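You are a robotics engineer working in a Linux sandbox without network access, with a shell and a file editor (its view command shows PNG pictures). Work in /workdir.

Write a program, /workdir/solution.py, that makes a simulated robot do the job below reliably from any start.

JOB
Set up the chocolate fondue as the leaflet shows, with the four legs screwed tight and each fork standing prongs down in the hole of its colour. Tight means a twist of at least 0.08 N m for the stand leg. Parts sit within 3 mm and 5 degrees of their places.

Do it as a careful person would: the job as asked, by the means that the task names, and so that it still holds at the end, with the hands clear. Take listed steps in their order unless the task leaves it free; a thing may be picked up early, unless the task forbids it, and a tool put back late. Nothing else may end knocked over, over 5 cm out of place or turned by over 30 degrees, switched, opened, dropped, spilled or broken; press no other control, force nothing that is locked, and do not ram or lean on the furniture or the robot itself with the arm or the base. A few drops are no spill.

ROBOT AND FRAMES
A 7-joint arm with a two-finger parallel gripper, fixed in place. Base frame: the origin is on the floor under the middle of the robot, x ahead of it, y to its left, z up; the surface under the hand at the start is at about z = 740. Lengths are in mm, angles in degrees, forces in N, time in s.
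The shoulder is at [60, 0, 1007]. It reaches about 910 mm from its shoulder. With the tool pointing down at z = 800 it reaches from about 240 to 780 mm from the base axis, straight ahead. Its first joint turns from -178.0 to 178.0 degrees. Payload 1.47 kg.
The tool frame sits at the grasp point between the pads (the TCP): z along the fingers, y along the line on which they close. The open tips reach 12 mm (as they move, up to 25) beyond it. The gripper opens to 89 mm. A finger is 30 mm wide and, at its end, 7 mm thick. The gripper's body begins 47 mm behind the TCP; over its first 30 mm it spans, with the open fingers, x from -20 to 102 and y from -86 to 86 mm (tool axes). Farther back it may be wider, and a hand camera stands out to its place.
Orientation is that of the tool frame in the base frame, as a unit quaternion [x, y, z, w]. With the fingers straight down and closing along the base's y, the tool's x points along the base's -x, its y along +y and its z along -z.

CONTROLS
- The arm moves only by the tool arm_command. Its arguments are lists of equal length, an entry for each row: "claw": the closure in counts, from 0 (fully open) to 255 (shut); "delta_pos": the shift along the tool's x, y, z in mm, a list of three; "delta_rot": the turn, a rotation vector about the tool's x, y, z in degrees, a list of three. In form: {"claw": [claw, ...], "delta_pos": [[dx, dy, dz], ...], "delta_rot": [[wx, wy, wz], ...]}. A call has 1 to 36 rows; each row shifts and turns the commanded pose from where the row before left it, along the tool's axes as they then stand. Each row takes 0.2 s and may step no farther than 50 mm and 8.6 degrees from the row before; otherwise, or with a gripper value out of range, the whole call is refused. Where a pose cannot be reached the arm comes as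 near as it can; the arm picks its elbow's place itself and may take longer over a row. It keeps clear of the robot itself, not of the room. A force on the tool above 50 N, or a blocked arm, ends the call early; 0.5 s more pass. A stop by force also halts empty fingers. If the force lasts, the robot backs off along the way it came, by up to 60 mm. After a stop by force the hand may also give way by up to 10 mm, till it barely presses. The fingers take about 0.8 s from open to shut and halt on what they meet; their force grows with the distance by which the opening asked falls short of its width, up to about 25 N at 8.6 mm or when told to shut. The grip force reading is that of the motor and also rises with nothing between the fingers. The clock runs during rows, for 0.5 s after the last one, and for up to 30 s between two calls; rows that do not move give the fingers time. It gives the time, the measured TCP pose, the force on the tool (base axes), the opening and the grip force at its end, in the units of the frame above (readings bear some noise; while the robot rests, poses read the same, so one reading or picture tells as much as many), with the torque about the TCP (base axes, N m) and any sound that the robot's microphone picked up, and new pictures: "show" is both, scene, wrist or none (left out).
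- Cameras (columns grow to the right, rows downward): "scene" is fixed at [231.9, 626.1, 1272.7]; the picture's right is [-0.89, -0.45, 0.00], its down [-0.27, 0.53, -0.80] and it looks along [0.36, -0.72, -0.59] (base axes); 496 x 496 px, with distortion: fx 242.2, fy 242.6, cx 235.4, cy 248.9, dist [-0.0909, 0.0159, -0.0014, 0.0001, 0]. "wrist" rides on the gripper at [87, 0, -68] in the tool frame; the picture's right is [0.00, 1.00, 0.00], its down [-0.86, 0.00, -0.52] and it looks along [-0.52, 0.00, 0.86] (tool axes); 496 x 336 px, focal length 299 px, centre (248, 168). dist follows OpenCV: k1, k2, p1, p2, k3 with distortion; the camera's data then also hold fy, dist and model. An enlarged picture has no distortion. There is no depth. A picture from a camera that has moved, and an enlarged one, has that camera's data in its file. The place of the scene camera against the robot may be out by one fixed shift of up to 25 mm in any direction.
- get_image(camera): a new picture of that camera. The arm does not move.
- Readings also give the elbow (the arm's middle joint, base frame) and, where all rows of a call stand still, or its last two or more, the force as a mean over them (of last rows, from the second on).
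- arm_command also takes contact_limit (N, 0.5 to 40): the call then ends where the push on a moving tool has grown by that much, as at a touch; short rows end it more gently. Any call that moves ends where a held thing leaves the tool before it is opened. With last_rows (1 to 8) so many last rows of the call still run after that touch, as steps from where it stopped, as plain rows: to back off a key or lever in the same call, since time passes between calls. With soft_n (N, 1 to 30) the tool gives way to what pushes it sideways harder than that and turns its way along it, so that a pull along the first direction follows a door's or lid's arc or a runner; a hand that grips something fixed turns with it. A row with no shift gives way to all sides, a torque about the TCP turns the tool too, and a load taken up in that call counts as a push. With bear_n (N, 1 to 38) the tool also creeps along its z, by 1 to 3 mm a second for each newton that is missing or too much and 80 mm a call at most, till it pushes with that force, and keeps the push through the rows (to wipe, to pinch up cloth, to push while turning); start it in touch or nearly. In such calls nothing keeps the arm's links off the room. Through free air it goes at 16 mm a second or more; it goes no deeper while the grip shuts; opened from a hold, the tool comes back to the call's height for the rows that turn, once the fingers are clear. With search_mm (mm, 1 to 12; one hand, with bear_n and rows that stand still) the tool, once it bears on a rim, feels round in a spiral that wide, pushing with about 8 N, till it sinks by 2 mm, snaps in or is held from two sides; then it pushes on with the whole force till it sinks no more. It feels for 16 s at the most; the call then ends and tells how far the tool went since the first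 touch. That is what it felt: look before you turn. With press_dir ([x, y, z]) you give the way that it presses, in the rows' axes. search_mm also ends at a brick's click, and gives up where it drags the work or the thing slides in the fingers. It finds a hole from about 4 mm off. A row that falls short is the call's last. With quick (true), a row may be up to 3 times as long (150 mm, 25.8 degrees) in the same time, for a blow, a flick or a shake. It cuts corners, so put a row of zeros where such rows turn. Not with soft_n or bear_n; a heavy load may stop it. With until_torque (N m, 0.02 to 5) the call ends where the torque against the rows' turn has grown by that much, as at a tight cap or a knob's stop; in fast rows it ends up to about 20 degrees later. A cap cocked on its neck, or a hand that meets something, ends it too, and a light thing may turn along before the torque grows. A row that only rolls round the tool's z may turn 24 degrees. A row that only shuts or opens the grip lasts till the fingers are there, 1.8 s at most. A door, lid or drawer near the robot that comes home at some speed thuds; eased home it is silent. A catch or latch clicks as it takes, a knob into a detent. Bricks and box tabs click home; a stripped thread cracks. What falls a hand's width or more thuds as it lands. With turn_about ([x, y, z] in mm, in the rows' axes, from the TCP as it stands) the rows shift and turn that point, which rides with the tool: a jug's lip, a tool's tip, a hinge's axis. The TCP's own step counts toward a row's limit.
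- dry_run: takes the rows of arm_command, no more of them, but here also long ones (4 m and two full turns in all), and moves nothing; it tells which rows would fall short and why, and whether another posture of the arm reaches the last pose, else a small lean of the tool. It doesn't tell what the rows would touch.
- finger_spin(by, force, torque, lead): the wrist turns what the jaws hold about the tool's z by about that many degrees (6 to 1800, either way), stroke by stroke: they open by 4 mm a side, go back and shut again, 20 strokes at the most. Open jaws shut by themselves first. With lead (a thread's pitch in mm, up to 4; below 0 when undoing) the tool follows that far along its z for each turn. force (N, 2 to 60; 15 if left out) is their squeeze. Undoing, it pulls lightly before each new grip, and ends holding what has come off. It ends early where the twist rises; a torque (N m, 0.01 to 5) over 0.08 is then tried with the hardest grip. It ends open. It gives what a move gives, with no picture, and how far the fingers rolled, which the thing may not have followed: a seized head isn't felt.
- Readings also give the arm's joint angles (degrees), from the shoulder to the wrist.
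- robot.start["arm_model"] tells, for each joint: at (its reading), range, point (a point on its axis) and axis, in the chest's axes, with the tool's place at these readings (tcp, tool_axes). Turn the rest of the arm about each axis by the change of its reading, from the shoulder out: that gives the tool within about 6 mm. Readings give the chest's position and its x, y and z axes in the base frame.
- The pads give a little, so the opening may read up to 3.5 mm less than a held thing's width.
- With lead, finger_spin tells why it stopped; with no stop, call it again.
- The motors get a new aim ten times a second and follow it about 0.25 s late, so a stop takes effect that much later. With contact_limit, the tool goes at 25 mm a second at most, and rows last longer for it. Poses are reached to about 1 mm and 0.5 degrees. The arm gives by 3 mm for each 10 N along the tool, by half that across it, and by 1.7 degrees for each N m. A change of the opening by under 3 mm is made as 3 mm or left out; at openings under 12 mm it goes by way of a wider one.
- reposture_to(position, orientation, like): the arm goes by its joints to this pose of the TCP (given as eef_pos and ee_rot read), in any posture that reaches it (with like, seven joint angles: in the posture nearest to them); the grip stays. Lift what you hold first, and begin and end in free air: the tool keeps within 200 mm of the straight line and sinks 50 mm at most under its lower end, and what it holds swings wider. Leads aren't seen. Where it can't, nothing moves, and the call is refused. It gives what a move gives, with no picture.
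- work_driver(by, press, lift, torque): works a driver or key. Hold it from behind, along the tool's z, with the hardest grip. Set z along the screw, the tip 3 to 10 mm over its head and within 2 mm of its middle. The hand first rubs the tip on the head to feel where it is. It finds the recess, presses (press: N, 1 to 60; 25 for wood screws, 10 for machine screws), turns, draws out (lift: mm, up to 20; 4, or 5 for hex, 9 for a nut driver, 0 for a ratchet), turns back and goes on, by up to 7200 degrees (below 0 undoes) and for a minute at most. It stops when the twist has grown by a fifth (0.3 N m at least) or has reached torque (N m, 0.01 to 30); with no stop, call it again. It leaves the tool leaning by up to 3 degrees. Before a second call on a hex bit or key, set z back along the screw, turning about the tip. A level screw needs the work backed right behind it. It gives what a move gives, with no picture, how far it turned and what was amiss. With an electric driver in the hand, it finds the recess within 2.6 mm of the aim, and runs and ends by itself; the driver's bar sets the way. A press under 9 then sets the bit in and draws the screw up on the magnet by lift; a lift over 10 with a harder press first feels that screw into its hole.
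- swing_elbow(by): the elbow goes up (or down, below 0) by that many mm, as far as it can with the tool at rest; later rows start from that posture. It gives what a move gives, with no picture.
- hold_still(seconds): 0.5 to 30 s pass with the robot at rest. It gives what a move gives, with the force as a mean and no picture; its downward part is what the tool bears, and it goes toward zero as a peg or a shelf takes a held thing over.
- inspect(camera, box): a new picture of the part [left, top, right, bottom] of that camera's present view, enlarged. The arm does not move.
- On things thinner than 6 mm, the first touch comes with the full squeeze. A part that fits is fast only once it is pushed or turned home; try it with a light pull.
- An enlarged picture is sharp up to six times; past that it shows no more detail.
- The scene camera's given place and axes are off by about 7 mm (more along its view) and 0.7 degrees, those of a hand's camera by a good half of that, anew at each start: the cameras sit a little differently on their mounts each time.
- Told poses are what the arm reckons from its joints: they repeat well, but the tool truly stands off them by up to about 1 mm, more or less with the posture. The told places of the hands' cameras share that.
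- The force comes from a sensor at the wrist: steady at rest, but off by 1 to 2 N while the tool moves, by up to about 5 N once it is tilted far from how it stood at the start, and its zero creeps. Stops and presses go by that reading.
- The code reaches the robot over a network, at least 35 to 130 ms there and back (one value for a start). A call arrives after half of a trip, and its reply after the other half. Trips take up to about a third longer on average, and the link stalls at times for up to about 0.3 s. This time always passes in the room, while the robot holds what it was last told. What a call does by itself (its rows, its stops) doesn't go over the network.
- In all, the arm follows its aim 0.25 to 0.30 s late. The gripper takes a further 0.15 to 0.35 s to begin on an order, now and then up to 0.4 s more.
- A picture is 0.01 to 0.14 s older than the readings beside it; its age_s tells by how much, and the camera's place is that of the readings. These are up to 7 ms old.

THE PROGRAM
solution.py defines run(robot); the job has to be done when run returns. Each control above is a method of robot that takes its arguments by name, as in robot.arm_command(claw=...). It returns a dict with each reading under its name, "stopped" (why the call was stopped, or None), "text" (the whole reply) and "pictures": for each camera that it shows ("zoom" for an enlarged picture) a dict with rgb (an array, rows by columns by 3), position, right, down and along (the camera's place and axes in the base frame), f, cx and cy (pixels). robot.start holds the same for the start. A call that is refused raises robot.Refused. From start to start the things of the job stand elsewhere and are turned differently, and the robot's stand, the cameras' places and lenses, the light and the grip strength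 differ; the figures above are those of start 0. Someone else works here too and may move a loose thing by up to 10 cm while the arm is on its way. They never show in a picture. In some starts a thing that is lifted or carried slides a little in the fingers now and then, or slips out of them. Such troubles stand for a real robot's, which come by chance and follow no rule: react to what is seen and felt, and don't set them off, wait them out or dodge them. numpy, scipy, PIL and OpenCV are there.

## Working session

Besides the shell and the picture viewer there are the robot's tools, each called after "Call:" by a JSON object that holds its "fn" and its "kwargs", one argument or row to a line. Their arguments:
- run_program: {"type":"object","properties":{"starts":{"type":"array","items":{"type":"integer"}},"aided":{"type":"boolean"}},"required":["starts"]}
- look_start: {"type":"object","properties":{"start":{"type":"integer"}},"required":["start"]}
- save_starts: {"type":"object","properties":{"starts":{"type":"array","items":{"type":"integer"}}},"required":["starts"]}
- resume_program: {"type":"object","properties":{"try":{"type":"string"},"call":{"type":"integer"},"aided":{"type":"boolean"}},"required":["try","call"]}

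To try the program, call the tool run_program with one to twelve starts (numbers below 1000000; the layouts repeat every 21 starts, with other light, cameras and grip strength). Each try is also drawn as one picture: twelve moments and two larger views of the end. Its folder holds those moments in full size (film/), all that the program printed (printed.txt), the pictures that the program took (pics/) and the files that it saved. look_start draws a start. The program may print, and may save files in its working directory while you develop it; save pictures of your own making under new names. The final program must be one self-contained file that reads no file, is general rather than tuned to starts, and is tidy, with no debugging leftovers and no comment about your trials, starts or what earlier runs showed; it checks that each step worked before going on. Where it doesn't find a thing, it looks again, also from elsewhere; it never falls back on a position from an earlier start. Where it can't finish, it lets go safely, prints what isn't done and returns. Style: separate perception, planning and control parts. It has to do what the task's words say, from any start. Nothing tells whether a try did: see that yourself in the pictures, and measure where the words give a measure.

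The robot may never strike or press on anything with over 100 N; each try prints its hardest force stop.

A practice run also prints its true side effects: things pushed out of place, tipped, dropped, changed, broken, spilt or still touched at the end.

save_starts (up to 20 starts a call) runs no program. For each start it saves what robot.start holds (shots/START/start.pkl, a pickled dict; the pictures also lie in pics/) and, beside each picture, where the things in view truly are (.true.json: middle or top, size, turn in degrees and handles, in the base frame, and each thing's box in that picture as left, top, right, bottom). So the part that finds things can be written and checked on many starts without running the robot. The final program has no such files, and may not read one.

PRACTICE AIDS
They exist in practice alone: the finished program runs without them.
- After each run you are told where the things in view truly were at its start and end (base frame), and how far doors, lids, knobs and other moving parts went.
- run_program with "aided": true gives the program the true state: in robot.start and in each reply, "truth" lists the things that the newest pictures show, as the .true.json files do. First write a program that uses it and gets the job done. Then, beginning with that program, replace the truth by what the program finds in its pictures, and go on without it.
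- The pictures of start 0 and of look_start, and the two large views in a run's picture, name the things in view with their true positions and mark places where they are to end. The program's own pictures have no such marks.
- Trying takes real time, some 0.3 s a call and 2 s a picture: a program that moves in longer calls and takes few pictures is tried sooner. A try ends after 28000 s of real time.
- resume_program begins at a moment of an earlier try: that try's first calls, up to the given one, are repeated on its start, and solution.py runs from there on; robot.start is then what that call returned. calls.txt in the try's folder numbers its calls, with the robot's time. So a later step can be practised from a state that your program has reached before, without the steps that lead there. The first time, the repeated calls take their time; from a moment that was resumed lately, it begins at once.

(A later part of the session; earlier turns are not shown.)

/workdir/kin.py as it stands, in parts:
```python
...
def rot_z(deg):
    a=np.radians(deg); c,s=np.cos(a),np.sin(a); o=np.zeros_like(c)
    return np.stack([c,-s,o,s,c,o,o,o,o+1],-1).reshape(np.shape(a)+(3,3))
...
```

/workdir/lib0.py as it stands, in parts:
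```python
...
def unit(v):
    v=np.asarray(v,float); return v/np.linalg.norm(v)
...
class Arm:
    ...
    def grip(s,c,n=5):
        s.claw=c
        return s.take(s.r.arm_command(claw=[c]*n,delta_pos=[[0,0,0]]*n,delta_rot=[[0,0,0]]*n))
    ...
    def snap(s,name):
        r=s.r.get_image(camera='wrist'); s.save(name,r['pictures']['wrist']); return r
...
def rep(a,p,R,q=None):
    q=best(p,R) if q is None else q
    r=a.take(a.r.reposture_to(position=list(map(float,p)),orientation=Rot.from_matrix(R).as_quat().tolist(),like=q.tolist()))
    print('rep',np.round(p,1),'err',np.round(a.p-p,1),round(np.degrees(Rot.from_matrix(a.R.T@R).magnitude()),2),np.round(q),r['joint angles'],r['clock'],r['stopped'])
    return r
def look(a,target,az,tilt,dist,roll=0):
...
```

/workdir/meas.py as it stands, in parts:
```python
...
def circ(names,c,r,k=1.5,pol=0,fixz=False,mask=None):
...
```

View /workdir/v/a.png

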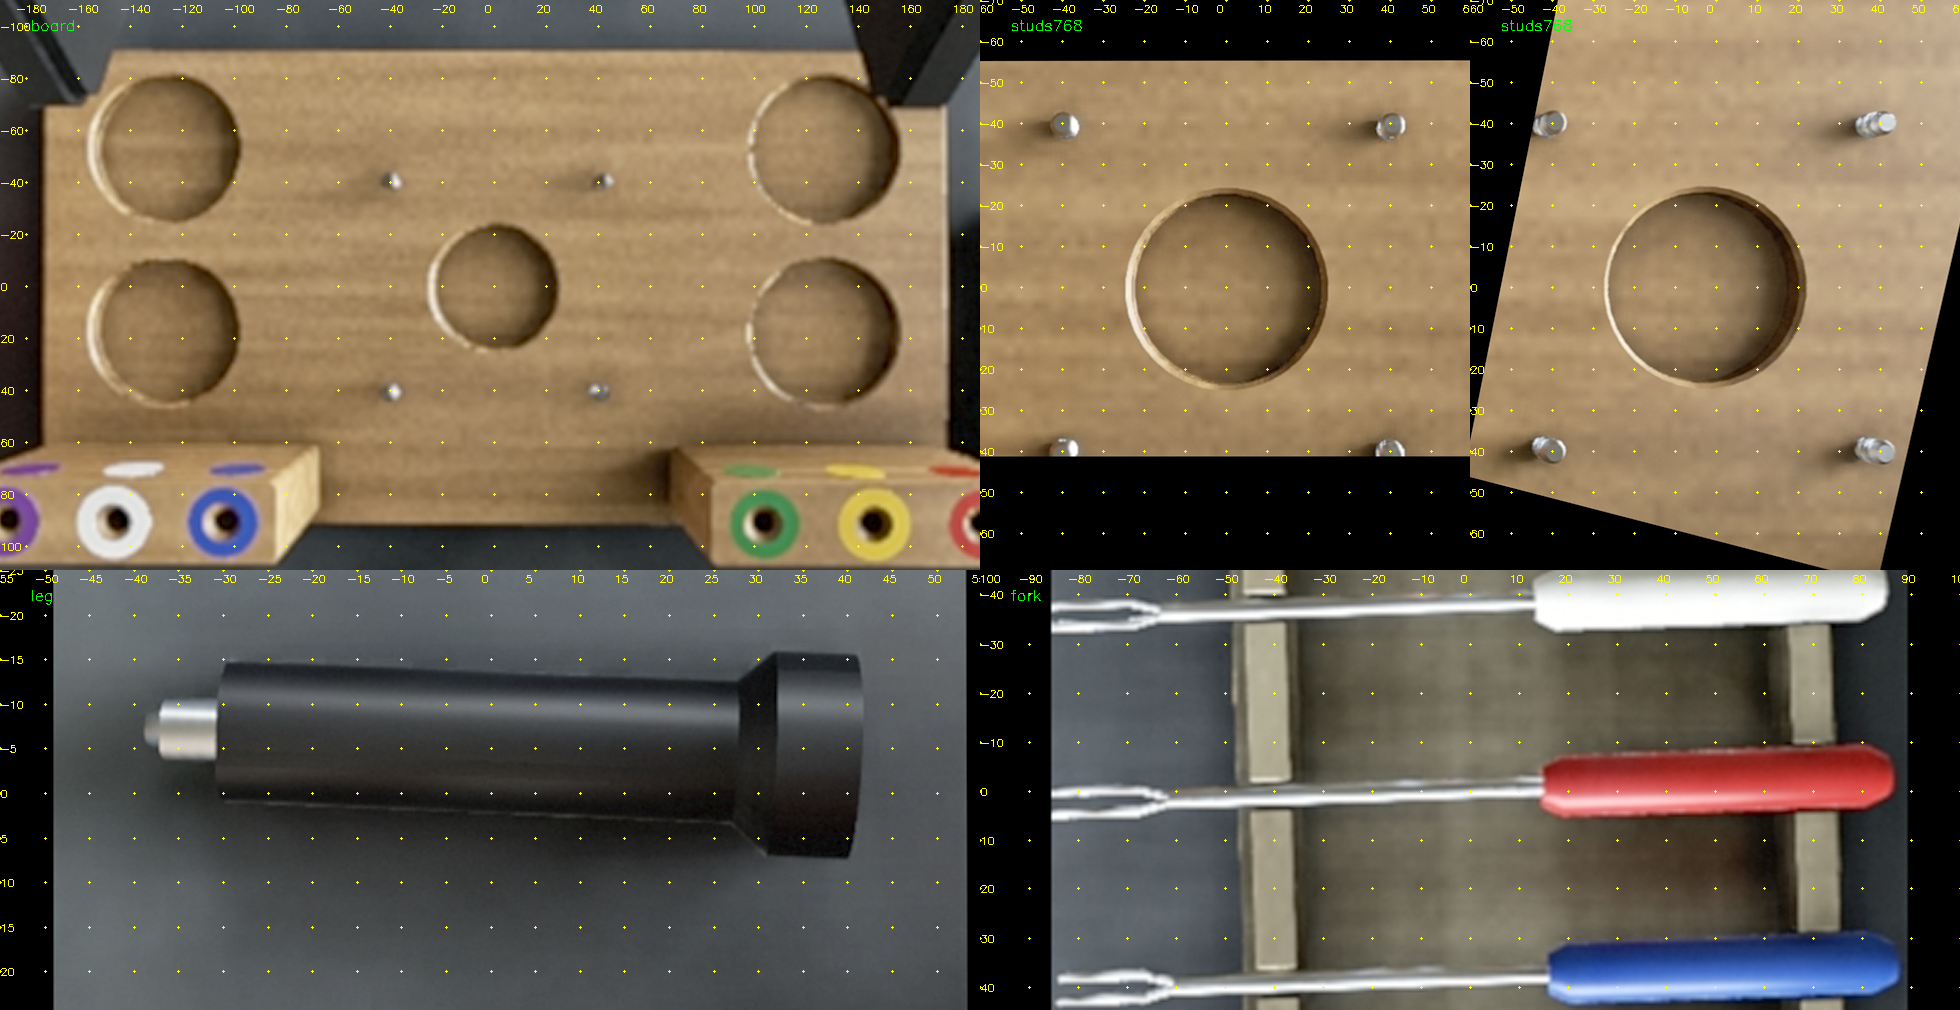

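```bash
cd /workdir; python3 - <<'E'
from meas import *
B=np.array([635,-20.5,0])
print('centre',circ([f'c{i}a' for i in range(9)],[635,-20.5,764],25,k=1)[0]-np.r_[B,0])
for c in [(-52,-125),(-52,125),(17,-125),(17,125)]:
    print('dish',c,circ([f'c{i}' for i in range(9)],B+[c[0],c[1],764],28,k=2)[0]-np.r_[B,0])
for c in [(-39.6,-39.6),(-39.6,39.6),(39.6,-39.6),(39.6,39.6)]:
    print('stud',c,circ([f'c{i}a' for i in range(9)],B+[c[0],c[1],771],2,k=0.6)[0]-np.r_[B,0])
print('hole',circ([f'c{i}b' for i in range(9)],[708.3,-104.8,824],6,k=.6))
print('hole',circ([f'c{i}c' for i in range(9)],[708.7,63.7,824],6,k=.6))
print('ring',circ([f'c{i}c' for i in range(9)],[708.7,63.7,824],11,k=.6))
print('ring',circ([f'c{i}b' for i in range(9)],[708.3,-104.8,824],11,k=.6))
E
cat kin.py lib0.py > solution.py; cat >> solution.py <<'E'
import io,contextlib
def run(robot):
  with contextlib.redirect_stdout(io.StringIO()) as f:
    a=Arm(robot)
    b=[t for t in robot.start['truth'] if t['name']=='fondue board'][0]
    yaw=b['yaw']+90; Rb=rot_z(yaw); c=np.array(b['centre']); c[2]=740
    pickle.dump(robot.start['truth'],open('truth.pkl','wb'))
    a.grip(0,1)
    for i,(x,y) in enumerate([(-130,-330),(80,-330),(60,0),(-130,0),(-130,330),(40,330)]):
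        P=c+Rb@[x,y,0]; az=np.degrees(np.arctan2(P[1],P[0]-60))
        for tilt in (0,8,16,24):
            if look(a,P,az,tilt,400,yaw): a.snap(f's{i}'); break
    for i,(az,tilt,dist,roll) in enumerate([(0,10,330,0),(90,20,330,80),(-90,20,330,-80)]):
        if look(a,c+[0,0,30]+Rb@[20,0,0],az+yaw,tilt,dist,roll+yaw): a.snap(f'c{i}')
    if b['centre'][0]==635 and b['centre'][1]==-20:
        for i,z in enumerate([[-0.6,1,0.5],[-1,0.5,0.5]]):
            z=unit(z); y=unit(np.array([0,0,1.])-z*z[2]); R=Rot.from_matrix(np.column_stack([np.cross(y,z),y,z])@CAM_R.T).as_matrix()
            try: rep(a,np.array([450,250,1250.]),R); a.snap(f'mast{i}')
            except Exception as e: print(e)
  print([l for l in f.getvalue().split('\n') if not l.startswith('rep')])
E
```

```text
centre [  0.31   0.09 761.68  25.15]
dish (-52, -125) [ -53.24 -125.26  760.72   27.92]
dish (-52, 125) [-52.65 127.68 760.23  28.12]
dish (17, -125) [  16.72 -125.54  760.56   27.86]
dish (17, 125) [ 17.32 127.33 760.37  27.96]
stud (-39.6, -39.6) [-39.83 -39.89 769.76   2.08]
stud (-39.6, 39.6) [-39.68  40.38 770.08   2.05]
stud (39.6, -39.6) [ 40.18 -40.03 769.91   2.03]
stud (39.6, 39.6) [ 40.41  40.21 769.97   1.99]
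hole (array([ 708.34, -105.06,  823.89,    5.95]), np.float64(0.11))
hole (array([708.73,  63.42, 824.4 ,   5.99]), np.float64(0.1))
ring (array([708.69,  63.61, 824.13,  10.96]), np.float64(0.12))
ring (array([ 708.35, -104.86,  823.72,   10.89]), np.float64(0.11))
```

Call:
{"fn": "run_program", "kwargs": {
  "starts": [0,1,2,3,4,5,6,7,8,9],
  "aided": true
}}

```text
start 0: the program ran to its end; ended at 40 s after 31 calls; force stops 0; side effects: none; picture: runs/008_start0/film.png
truly, at the start (base frame, mm): fondue board middle [635.0, -20.0, 782.0], turned -90.0 degrees; tea light holder middle [471.0, 9.0, 748.0], turned 108.0 degrees; tea light middle [447.0, 95.0, 749.0], turned 156.0 degrees; pot ring middle [458.0, -300.0, 747.0], turned -59.0 degrees; fondue pot middle [665.0, -318.0, 771.0], turned 0.0 degrees; fondue pot lid middle [415.0, -127.0, 760.0], turned 171.0 degrees; dipping dish middle [371.0, 141.0, 756.0], turned 14.0 degrees; dipping dish middle [386.0, 432.0, 756.0], turned 86.0 degrees; dipping dish middle [492.0, 262.0, 756.0], turned -96.0 degrees; dipping dish middle [494.0, 344.0, 756.0], turned 156.0 degrees; fondue fork middle [656.0, 272.0, 764.0], turned -92.0 degrees; fondue fork middle [659.0, 386.0, 764.0], turned -92.0 degrees; fondue fork middle [653.0, 196.0, 764.0], turned -92.0 degrees; fondue fork middle [657.0, 310.0, 764.0], turned -92.0 degrees; fondue fork middle [654.0, 234.0, 764.0], turned -92.0 degrees; fondue fork middle [658.0, 348.0, 764.0], turned -92.0 degrees
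truly, at the end (base frame, mm): fondue board middle [635.0, -20.0, 782.0], turned -90.0 degrees; tea light holder middle [471.0, 9.0, 748.0], turned 108.0 degrees; tea light middle [447.0, 95.0, 749.0], turned 156.0 degrees; pot ring middle [458.0, -300.0, 747.0], turned -59.0 degrees; fondue pot middle [665.0, -318.0, 771.0], turned 0.0 degrees; fondue pot lid middle [415.0, -127.0, 760.0], turned 171.0 degrees; dipping dish middle [371.0, 141.0, 756.0], turned 14.0 degrees; dipping dish middle [386.0, 432.0, 756.0], turned 86.0 degrees; dipping dish middle [492.0, 262.0, 756.0], turned -96.0 degrees; dipping dish middle [494.0, 344.0, 756.0], turned 156.0 degrees; fondue fork middle [656.0, 272.0, 764.0], turned -92.0 degrees; fondue fork middle [659.0, 386.0, 764.0], turned -92.0 degrees; fondue fork middle [653.0, 196.0, 764.0], turned -92.0 degrees; fondue fork middle [657.0, 310.0, 764.0], turned -92.0 degrees; fondue fork middle [654.0, 234.0, 764.0], turned -92.0 degrees; fondue fork middle [658.0, 348.0, 764.0], turned -92.0 degrees
['it found no way there; nothing moved', '']

start 1: the program ran to its end; ended at 36 s after 28 calls; force stops 0; side effects: none; picture: runs/008_start1/film.png
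truly, at the start (base frame, mm): fondue board middle [538.0, 344.0, 782.0], turned -46.0 degrees; tea light holder middle [357.0, 166.0, 748.0], turned 67.0 degrees; tea light middle [270.0, 250.0, 749.0], turned 145.0 degrees; pot ring middle [591.0, -7.0, 747.0], turned 36.0 degrees; fondue pot middle [799.0, 185.0, 771.0], turned 140.0 degrees; fondue pot lid middle [477.0, 128.0, 760.0], turned -54.0 degrees; dipping dish middle [375.0, 274.0, 756.0], turned -170.0 degrees; dipping dish middle [312.0, 342.0, 756.0], turned 36.0 degrees; dipping dish middle [223.0, 470.0, 756.0], turned 80.0 degrees; dipping dish middle [102.0, 461.0, 756.0], turned 131.0 degrees; fondue fork middle [341.0, 555.0, 764.0], turned -43.0 degrees; fondue fork middle [257.0, 633.0, 764.0], turned -43.0 degrees; fondue fork middle [397.0, 504.0, 764.0], turned -43.0 degrees; fondue fork middle [313.0, 581.0, 764.0], turned -43.0 degrees; fondue fork middle [369.0, 530.0, 764.0], turned -43.0 degrees; fondue fork middle [285.0, 607.0, 764.0], turned -43.0 degrees
truly, at the end (base frame, mm): fondue board middle [538.0, 344.0, 782.0], turned -46.0 degrees; tea light holder middle [357.0, 166.0, 748.0], turned 67.0 degrees; tea light middle [270.0, 250.0, 749.0], turned 145.0 degrees; pot ring middle [591.0, -7.0, 747.0], turned 36.0 degrees; fondue pot middle [799.0, 185.0, 771.0], turned 140.0 degrees; fondue pot lid middle [477.0, 128.0, 760.0], turned -54.0 degrees; dipping dish middle [375.0, 274.0, 756.0], turned -170.0 degrees; dipping dish middle [223.0, 470.0, 756.0], turned 80.0 degrees; dipping dish middle [102.0, 461.0, 756.0], turned 131.0 degrees; fondue fork middle [341.0, 555.0, 764.0], turned -43.0 degrees; fondue fork middle [257.0, 633.0, 764.0], turned -43.0 degrees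; fondue fork middle [397.0, 504.0, 764.0], turned -43.0 degrees; fondue fork middle [313.0, 581.0, 764.0], turned -43.0 degrees; fondue fork middle [369.0, 530.0, 764.0], turned -43.0 degrees; fondue fork middle [285.0, 607.0, 764.0], turned -43.0 degrees; stand leg middle [691.0, -137.0, 749.0], turned -62.0 degrees
['']

start 2: the program ran to its end; ended at 39 s after 28 calls; force stops 0; side effects: none; picture: runs/008_start2/film.png
truly, at the start (base frame, mm): fondue board middle [654.0, 31.0, 782.0], turned -91.0 degrees; tea light holder middle [379.0, 26.0, 748.0], turned 50.0 degrees; tea light middle [493.0, 223.0, 749.0], turned 105.0 degrees; pot ring middle [404.0, -263.0, 747.0], turned -110.0 degrees; fondue pot middle [691.0, -259.0, 771.0], turned 130.0 degrees; fondue pot lid middle [423.0, -98.0, 760.0], turned -174.0 degrees; dipping dish middle [360.0, 358.0, 756.0], turned 139.0 degrees; dipping dish middle [469.0, 42.0, 756.0], turned -47.0 degrees; dipping dish middle [455.0, 302.0, 756.0], turned 165.0 degrees; dipping dish middle [428.0, 515.0, 756.0], turned -96.0 degrees; fondue fork middle [637.0, 354.0, 764.0], turned -84.0 degrees; fondue fork middle [626.0, 468.0, 764.0], turned -84.0 degrees; fondue fork middle [645.0, 278.0, 764.0], turned -84.0 degrees; fondue fork middle [634.0, 392.0, 764.0], turned -84.0 degrees; fondue fork middle [641.0, 316.0, 764.0], turned -84.0 degrees; fondue fork middle [630.0, 430.0, 764.0], turned -84.0 degrees
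truly, at the end (base frame, mm): fondue board middle [654.0, 31.0, 782.0], turned -91.0 degrees; tea light holder middle [379.0, 26.0, 748.0], turned 50.0 degrees; tea light middle [493.0, 223.0, 749.0], turned 105.0 degrees; pot ring middle [404.0, -263.0, 747.0], turned -110.0 degrees; fondue pot middle [691.0, -259.0, 771.0], turned 130.0 degrees; fondue pot lid middle [423.0, -98.0, 760.0], turned -174.0 degrees; dipping dish middle [360.0, 358.0, 756.0], turned 139.0 degrees; dipping dish middle [469.0, 42.0, 756.0], turned -47.0 degrees; dipping dish middle [455.0, 302.0, 756.0], turned 165.0 degrees; dipping dish middle [428.0, 515.0, 756.0], turned -96.0 degrees; fondue fork middle [637.0, 354.0, 764.0], turned -84.0 degrees; fondue fork middle [626.0, 468.0, 764.0], turned -84.0 degrees; fondue fork middle [645.0, 278.0, 764.0], turned -84.0 degrees; fondue fork middle [634.0, 392.0, 764.0], turned -84.0 degrees; fondue fork middle [641.0, 316.0, 764.0], turned -84.0 degrees; fondue fork middle [630.0, 430.0, 764.0], turned -84.0 degrees
['']

start 3: the program ran to its end; ended at 29 s after 25 calls; force stops 0; side effects: none; picture: runs/008_start3/film.png
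truly, at the start (base frame, mm): fondue board middle [633.0, 187.0, 782.0], turned -92.0 degrees; tea light holder middle [482.0, 188.0, 748.0], turned -167.0 degrees; tea light middle [375.0, 215.0, 749.0], turned -68.0 degrees; pot ring middle [407.0, -135.0, 747.0], turned 12.0 degrees; fondue pot middle [745.0, -117.0, 771.0], turned -65.0 degrees; fondue pot lid middle [443.0, 49.0, 760.0], turned -165.0 degrees; dipping dish middle [480.0, 310.0, 756.0], turned 143.0 degrees; dipping dish middle [383.0, 368.0, 756.0], turned 179.0 degrees; dipping dish middle [371.0, 485.0, 756.0], turned 168.0 degrees; dipping dish middle [693.0, 539.0, 756.0], turned 107.0 degrees; fondue fork middle [546.0, 499.0, 764.0], turned -79.0 degrees; fondue fork middle [524.0, 611.0, 764.0], turned -79.0 degrees; fondue fork middle [560.0, 425.0, 764.0], turned -79.0 degrees; fondue fork middle [538.0, 537.0, 764.0], turned -79.0 degrees; fondue fork middle [553.0, 462.0, 764.0], turned -79.0 degrees; fondue fork middle [531.0, 574.0, 764.0], turned -79.0 degrees
truly, at the end (base frame, mm): fondue board middle [633.0, 187.0, 782.0], turned -92.0 degrees; tea light holder middle [482.0, 188.0, 748.0], turned -167.0 degrees; tea light middle [375.0, 215.0, 749.0], turned -68.0 degrees; pot ring middle [407.0, -135.0, 747.0], turned 12.0 degrees; fondue pot middle [745.0, -117.0, 771.0], turned -65.0 degrees; fondue pot lid middle [443.0, 49.0, 760.0], turned -165.0 degrees; dipping dish middle [480.0, 310.0, 756.0], turned 143.0 degrees; dipping dish middle [383.0, 368.0, 756.0], turned 179.0 degrees; dipping dish middle [371.0, 485.0, 756.0], turned 168.0 degrees; dipping dish middle [693.0, 539.0, 756.0], turned 107.0 degrees; fondue fork middle [546.0, 499.0, 764.0], turned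 -79.0 degrees; fondue fork middle [524.0, 611.0, 764.0], turned -79.0 degrees; fondue fork middle [560.0, 425.0, 764.0], turned -79.0 degrees; fondue fork middle [538.0, 537.0, 764.0], turned -79.0 degrees; fondue fork middle [553.0, 462.0, 764.0], turned -79.0 degrees; fondue fork middle [531.0, 574.0, 764.0], turned -79.0 degrees
['unreachable [684.49246699 515.40299305 740.        ] 39.533368173242806 0 400 -2.0', 'unreachable [652.98781654 186.30201007 770.        ] -92.0 20 330 -82.0', '']

start 4: the program ran to its end; ended at 33 s after 28 calls; force stops 0; side effects: none; picture: runs/008_start4/film.png
truly, at the start (base frame, mm): fondue board middle [498.0, 400.0, 782.0], turned -45.0 degrees; tea light holder middle [336.0, 182.0, 748.0], turned -144.0 degrees; tea light middle [306.0, 361.0, 749.0], turned -124.0 degrees; pot ring middle [593.0, 118.0, 747.0], turned -55.0 degrees; fondue pot middle [805.0, 249.0, 771.0], turned 78.0 degrees; fondue pot lid middle [467.0, 191.0, 760.0], turned -135.0 degrees; dipping dish middle [205.0, 384.0, 756.0], turned 120.0 degrees; dipping dish middle [365.0, 301.0, 756.0], turned 148.0 degrees; dipping dish middle [189.0, 482.0, 756.0], turned -51.0 degrees; dipping dish middle [75.0, 481.0, 756.0], turned 144.0 degrees; fondue fork middle [287.0, 627.0, 764.0], turned -49.0 degrees; fondue fork middle [212.0, 713.0, 764.0], turned -49.0 degrees; fondue fork middle [337.0, 569.0, 764.0], turned -49.0 degrees; fondue fork middle [262.0, 655.0, 764.0], turned -49.0 degrees; fondue fork middle [312.0, 598.0, 764.0], turned -49.0 degrees; fondue fork middle [237.0, 684.0, 764.0], turned -49.0 degrees
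truly, at the end (base frame, mm): fondue board middle [498.0, 400.0, 782.0], turned -45.0 degrees; tea light holder middle [336.0, 182.0, 748.0], turned -144.0 degrees; pot ring middle [593.0, 118.0, 747.0], turned -55.0 degrees; fondue pot middle [805.0, 249.0, 771.0], turned 78.0 degrees; fondue pot lid middle [467.0, 191.0, 760.0], turned -135.0 degrees; dipping dish middle [205.0, 384.0, 756.0], turned 120.0 degrees; dipping dish middle [365.0, 301.0, 756.0], turned 148.0 degrees; dipping dish middle [75.0, 481.0, 756.0], turned 144.0 degrees; fondue fork middle [212.0, 713.0, 764.0], turned -49.0 degrees; fondue fork middle [262.0, 655.0, 764.0], turned -49.0 degrees; fondue fork middle [237.0, 684.0, 764.0], turned -49.0 degrees; stand leg middle [643.0, 8.0, 749.0], turned -123.0 degrees; stand leg middle [701.0, -21.0, 749.0], turned -107.0 degrees; stand leg middle [660.0, 449.0, 749.0], turned -83.0 degrees; stand leg middle [761.0, 47.0, 749.0], turned -66.0 degrees; leaflet middle [469.0, 745.0, 873.0], turned -45.0 degrees
['']

start 5: the program ran to its end; ended at 28 s after 25 calls; force stops 0; side effects: none; picture: runs/008_start5/film.png
truly, at the start (base frame, mm): fondue board middle [417.0, 506.0, 782.0], turned -46.0 degrees; tea light holder middle [345.0, 386.0, 748.0], turned -45.0 degrees; tea light middle [66.0, 446.0, 749.0], turned 144.0 degrees; pot ring middle [425.0, 160.0, 747.0], turned 126.0 degrees; fondue pot middle [627.0, 317.0, 771.0], turned 36.0 degrees; fondue pot lid middle [294.0, 241.0, 760.0], turned 136.0 degrees; dipping dish middle [200.0, 382.0, 756.0], turned 77.0 degrees; dipping dish middle [-99.0, 637.0, 756.0], turned 6.0 degrees; dipping dish middle [97.0, 525.0, 756.0], turned -153.0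 degrees; dipping dish middle [-1.0, 576.0, 756.0], turned 141.0 degrees; fondue fork middle [161.0, 666.0, 764.0], turned -50.0 degrees; fondue fork middle [87.0, 753.0, 764.0], turned -50.0 degrees; fondue fork middle [210.0, 608.0, 764.0], turned -50.0 degrees; fondue fork middle [136.0, 695.0, 764.0], turned -50.0 degrees; fondue fork middle [185.0, 637.0, 764.0], turned -50.0 degrees; fondue fork middle [112.0, 724.0, 764.0], turned -50.0 degrees
truly, at the end (base frame, mm): fondue board middle [417.0, 506.0, 782.0], turned -46.0 degrees; tea light holder middle [345.0, 386.0, 748.0], turned -45.0 degrees; tea light middle [66.0, 446.0, 749.0], turned 144.0 degrees; pot ring middle [425.0, 160.0, 747.0], turned 126.0 degrees; fondue pot middle [627.0, 317.0, 771.0], turned 36.0 degrees; fondue pot lid middle [294.0, 241.0, 760.0], turned 136.0 degrees; dipping dish middle [200.0, 382.0, 756.0], turned 77.0 degrees; dipping dish middle [97.0, 525.0, 756.0], turned -153.0 degrees; dipping dish middle [-1.0, 576.0, 756.0], turned 141.0 degrees; fondue fork middle [161.0, 666.0, 764.0], turned -50.0 degrees; fondue fork middle [87.0, 753.0, 764.0], turned -50.0 degrees; fondue fork middle [210.0, 608.0, 764.0], turned -50.0 degrees; fondue fork middle [136.0, 695.0, 764.0], turned -50.0 degrees; fondue fork middle [185.0, 637.0, 764.0], turned -50.0 degrees; fondue fork middle [112.0, 724.0, 764.0], turned -50.0 degrees; stand leg middle [585.0, 120.0, 749.0], turned -80.0 degrees
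['unreachable [431.38679601 519.89316741 770.        ] -46.0 20 330 -36.0', '']

start 6: the program ran to its end; ended at 37 s after 28 calls; force stops 0; side effects: none; picture: runs/008_start6/film.png
truly, at the start (base frame, mm): fondue board middle [463.0, 435.0, 782.0], turned -45.0 degrees; tea light holder middle [308.0, 395.0, 748.0], turned 54.0 degrees; tea light middle [154.0, 349.0, 749.0], turned 102.0 degrees; pot ring middle [530.0, 92.0, 747.0], turned 53.0 degrees; fondue pot middle [755.0, 317.0, 771.0], turned 15.0 degrees; fondue pot lid middle [385.0, 204.0, 760.0], turned -133.0 degrees; dipping dish middle [33.0, 495.0, 756.0], turned 77.0 degrees; dipping dish middle [175.0, 475.0, 756.0], turned -58.0 degrees; dipping dish middle [270.0, 303.0, 756.0], turned -178.0 degrees; dipping dish middle [-26.0, 582.0, 756.0], turned -93.0 degrees; fondue fork middle [214.0, 620.0, 764.0], turned -31.0 degrees; fondue fork middle [116.0, 679.0, 764.0], turned -31.0 degrees; fondue fork middle [279.0, 581.0, 764.0], turned -31.0 degrees; fondue fork middle [181.0, 640.0, 764.0], turned -31.0 degrees; fondue fork middle [246.0, 600.0, 764.0], turned -31.0 degrees; fondue fork middle [149.0, 659.0, 764.0], turned -31.0 degrees
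truly, at the end (base frame, mm): fondue board middle [463.0, 435.0, 782.0], turned -45.0 degrees; tea light holder middle [308.0, 395.0, 748.0], turned 54.0 degrees; pot ring middle [530.0, 92.0, 747.0], turned 53.0 degrees; fondue pot middle [755.0, 317.0, 771.0], turned 15.0 degrees; fondue pot lid middle [385.0, 204.0, 760.0], turned -133.0 degrees; dipping dish middle [33.0, 495.0, 756.0], turned 77.0 degrees; dipping dish middle [270.0, 303.0, 756.0], turned -178.0 degrees; dipping dish middle [-26.0, 582.0, 756.0], turned -93.0 degrees; fondue fork middle [116.0, 679.0, 764.0], turned -31.0 degrees; fondue fork middle [149.0, 659.0, 764.0], turned -31.0 degrees; stand leg middle [656.0, 437.0, 749.0], turned -78.0 degrees; leaflet middle [434.0, 781.0, 873.0], turned -45.0 degrees; fork rest middle [205.0, 643.0, 753.0], turned -31.0 degrees; glass tube middle [83.0, 775.0, 815.0], turned -135.0 degrees
['']

start 7: the program ran to its end; ended at 38 s after 28 calls; force stops 0; side effects: none; picture: runs/008_start7/film.png
truly, at the start (base frame, mm): fondue board middle [648.0, 91.0, 782.0], turned -90.0 degrees; tea light holder middle [417.0, 129.0, 748.0], turned -67.0 degrees; tea light middle [510.0, 125.0, 749.0], turned -56.0 degrees; pot ring middle [477.0, -199.0, 747.0], turned 180.0 degrees; fondue pot middle [689.0, -206.0, 771.0], turned 156.0 degrees; fondue pot lid middle [441.0, -1.0, 760.0], turned 148.0 degrees; dipping dish middle [419.0, 420.0, 756.0], turned 19.0 degrees; dipping dish middle [509.0, 227.0, 756.0], turned -79.0 degrees; dipping dish middle [400.0, 225.0, 756.0], turned -109.0 degrees; dipping dish middle [497.0, 505.0, 756.0], turned 95.0 degrees; fondue fork middle [634.0, 400.0, 764.0], turned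 -90.0 degrees; fondue fork middle [633.0, 514.0, 764.0], turned -90.0 degrees; fondue fork middle [634.0, 324.0, 764.0], turned -90.0 degrees; fondue fork middle [633.0, 438.0, 764.0], turned -90.0 degrees; fondue fork middle [634.0, 362.0, 764.0], turned -90.0 degrees; fondue fork middle [633.0, 476.0, 764.0], turned -90.0 degrees
truly, at the end (base frame, mm): fondue board middle [648.0, 91.0, 782.0], turned -90.0 degrees; tea light holder middle [417.0, 129.0, 748.0], turned -67.0 degrees; tea light middle [510.0, 125.0, 749.0], turned -56.0 degrees; pot ring middle [477.0, -199.0, 747.0], turned 180.0 degrees; fondue pot middle [689.0, -206.0, 771.0], turned 156.0 degrees; fondue pot lid middle [441.0, -1.0, 760.0], turned 148.0 degrees; dipping dish middle [419.0, 420.0, 756.0], turned 19.0 degrees; dipping dish middle [509.0, 227.0, 756.0], turned -79.0 degrees; dipping dish middle [400.0, 225.0, 756.0], turned -109.0 degrees; dipping dish middle [497.0, 505.0, 756.0], turned 95.0 degrees; fondue fork middle [634.0, 400.0, 764.0], turned -90.0 degrees; fondue fork middle [633.0, 514.0, 764.0], turned -90.0 degrees; fondue fork middle [634.0, 324.0, 764.0], turned -90.0 degrees; fondue fork middle [633.0, 438.0, 764.0], turned -90.0 degrees; fondue fork middle [634.0, 362.0, 764.0], turned -90.0 degrees; fondue fork middle [633.0, 476.0, 764.0], turned -90.0 degrees
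['']

start 8: the program ran to its end; ended at 34 s after 28 calls; force stops 0; side effects: none; picture: runs/008_start8/film.png
truly, at the start (base frame, mm): fondue board middle [461.0, 453.0, 782.0], turned -47.0 degrees; tea light holder middle [370.0, 317.0, 748.0], turned 164.0 degrees; tea light middle [299.0, 356.0, 749.0], turned 26.0 degrees; pot ring middle [546.0, 139.0, 747.0], turned -37.0 degrees; fondue pot middle [674.0, 274.0, 771.0], turned 44.0 degrees; fondue pot lid middle [431.0, 226.0, 760.0], turned -135.0 degrees; dipping dish middle [251.0, 452.0, 756.0], turned -35.0 degrees; dipping dish middle [104.0, 610.0, 756.0], turned 115.0 degrees; dipping dish middle [162.0, 521.0, 756.0], turned -89.0 degrees; dipping dish middle [-4.0, 545.0, 756.0], turned -96.0 degrees; fondue fork middle [252.0, 666.0, 764.0], turned -46.0 degrees; fondue fork middle [174.0, 748.0, 764.0], turned -46.0 degrees; fondue fork middle [305.0, 611.0, 764.0], turned -46.0 degrees; fondue fork middle [226.0, 693.0, 764.0], turned -46.0 degrees; fondue fork middle [279.0, 638.0, 764.0], turned -46.0 degrees; fondue fork middle [200.0, 721.0, 764.0], turned -46.0 degrees
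truly, at the end (base frame, mm): fondue board middle [461.0, 453.0, 782.0], turned -47.0 degrees; tea light holder middle [370.0, 317.0, 748.0], turned 164.0 degrees; tea light middle [299.0, 356.0, 749.0], turned 26.0 degrees; pot ring middle [546.0, 139.0, 747.0], turned -37.0 degrees; fondue pot middle [674.0, 274.0, 771.0], turned 44.0 degrees; fondue pot lid middle [431.0, 226.0, 760.0], turned -135.0 degrees; dipping dish middle [251.0, 452.0, 756.0], turned -35.0 degrees; dipping dish middle [162.0, 521.0, 756.0], turned -89.0 degrees; fondue fork middle [252.0, 666.0, 764.0], turned -46.0 degrees; fondue fork middle [174.0, 748.0, 764.0], turned -46.0 degrees; fondue fork middle [305.0, 611.0, 764.0], turned -46.0 degrees; fondue fork middle [226.0, 693.0, 764.0], turned -46.0 degrees; fondue fork middle [279.0, 638.0, 764.0], turned -46.0 degrees; fondue fork middle [200.0, 721.0, 764.0], turned -46.0 degrees; stand leg middle [625.0, 48.0, 749.0], turned -168.0 degrees; stand leg middle [766.0, 193.0, 749.0], turned -139.0 degrees
['']

start 9: the program ran to its end; ended at 35 s after 28 calls; force stops 0; side effects: none; picture: runs/008_start9/film.png
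truly, at the start (base frame, mm): fondue board middle [467.0, 448.0, 782.0], turned -42.0 degrees; tea light holder middle [352.0, 310.0, 748.0], turned -124.0 degrees; tea light middle [344.0, 189.0, 749.0], turned -39.0 degrees; pot ring middle [515.0, 76.0, 747.0], turned 112.0 degrees; fondue pot middle [757.0, 313.0, 771.0], turned 23.0 degrees; fondue pot lid middle [437.0, 236.0, 760.0], turned -139.0 degrees; dipping dish middle [288.0, 375.0, 756.0], turned -152.0 degrees; dipping dish middle [212.0, 437.0, 756.0], turned -66.0 degrees; dipping dish middle [12.0, 539.0, 756.0], turned -146.0 degrees; dipping dish middle [87.0, 493.0, 756.0], turned 8.0 degrees; fondue fork middle [232.0, 648.0, 764.0], turned -42.0 degrees; fondue fork middle [148.0, 725.0, 764.0], turned -42.0 degrees; fondue fork middle [288.0, 597.0, 764.0], turned -42.0 degrees; fondue fork middle [204.0, 674.0, 764.0], turned -42.0 degrees; fondue fork middle [260.0, 623.0, 764.0], turned -42.0 degrees; fondue fork middle [176.0, 700.0, 764.0], turned -42.0 degrees
truly, at the end (base frame, mm): fondue board middle [467.0, 448.0, 782.0], turned -42.0 degrees; tea light holder middle [352.0, 310.0, 748.0], turned -124.0 degrees; tea light middle [344.0, 189.0, 749.0], turned -39.0 degrees; pot ring middle [515.0, 76.0, 747.0], turned 112.0 degrees; fondue pot middle [757.0, 313.0, 771.0], turned 23.0 degrees; fondue pot lid middle [437.0, 236.0, 760.0], turned -139.0 degrees; dipping dish middle [288.0, 375.0, 756.0], turned -152.0 degrees; dipping dish middle [212.0, 437.0, 756.0], turned -66.0 degrees; dipping dish middle [12.0, 539.0, 756.0], turned -146.0 degrees; dipping dish middle [87.0, 493.0, 756.0], turned 8.0 degrees; fondue fork middle [232.0, 648.0, 764.0], turned -42.0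 degrees; fondue fork middle [148.0, 725.0, 764.0], turned -42.0 degrees; fondue fork middle [288.0, 597.0, 764.0], turned -42.0 degrees; fondue fork middle [204.0, 674.0, 764.0], turned -42.0 degrees; fondue fork middle [260.0, 623.0, 764.0], turned -42.0 degrees; fondue fork middle [176.0, 700.0, 764.0], turned -42.0 degrees
['']
```

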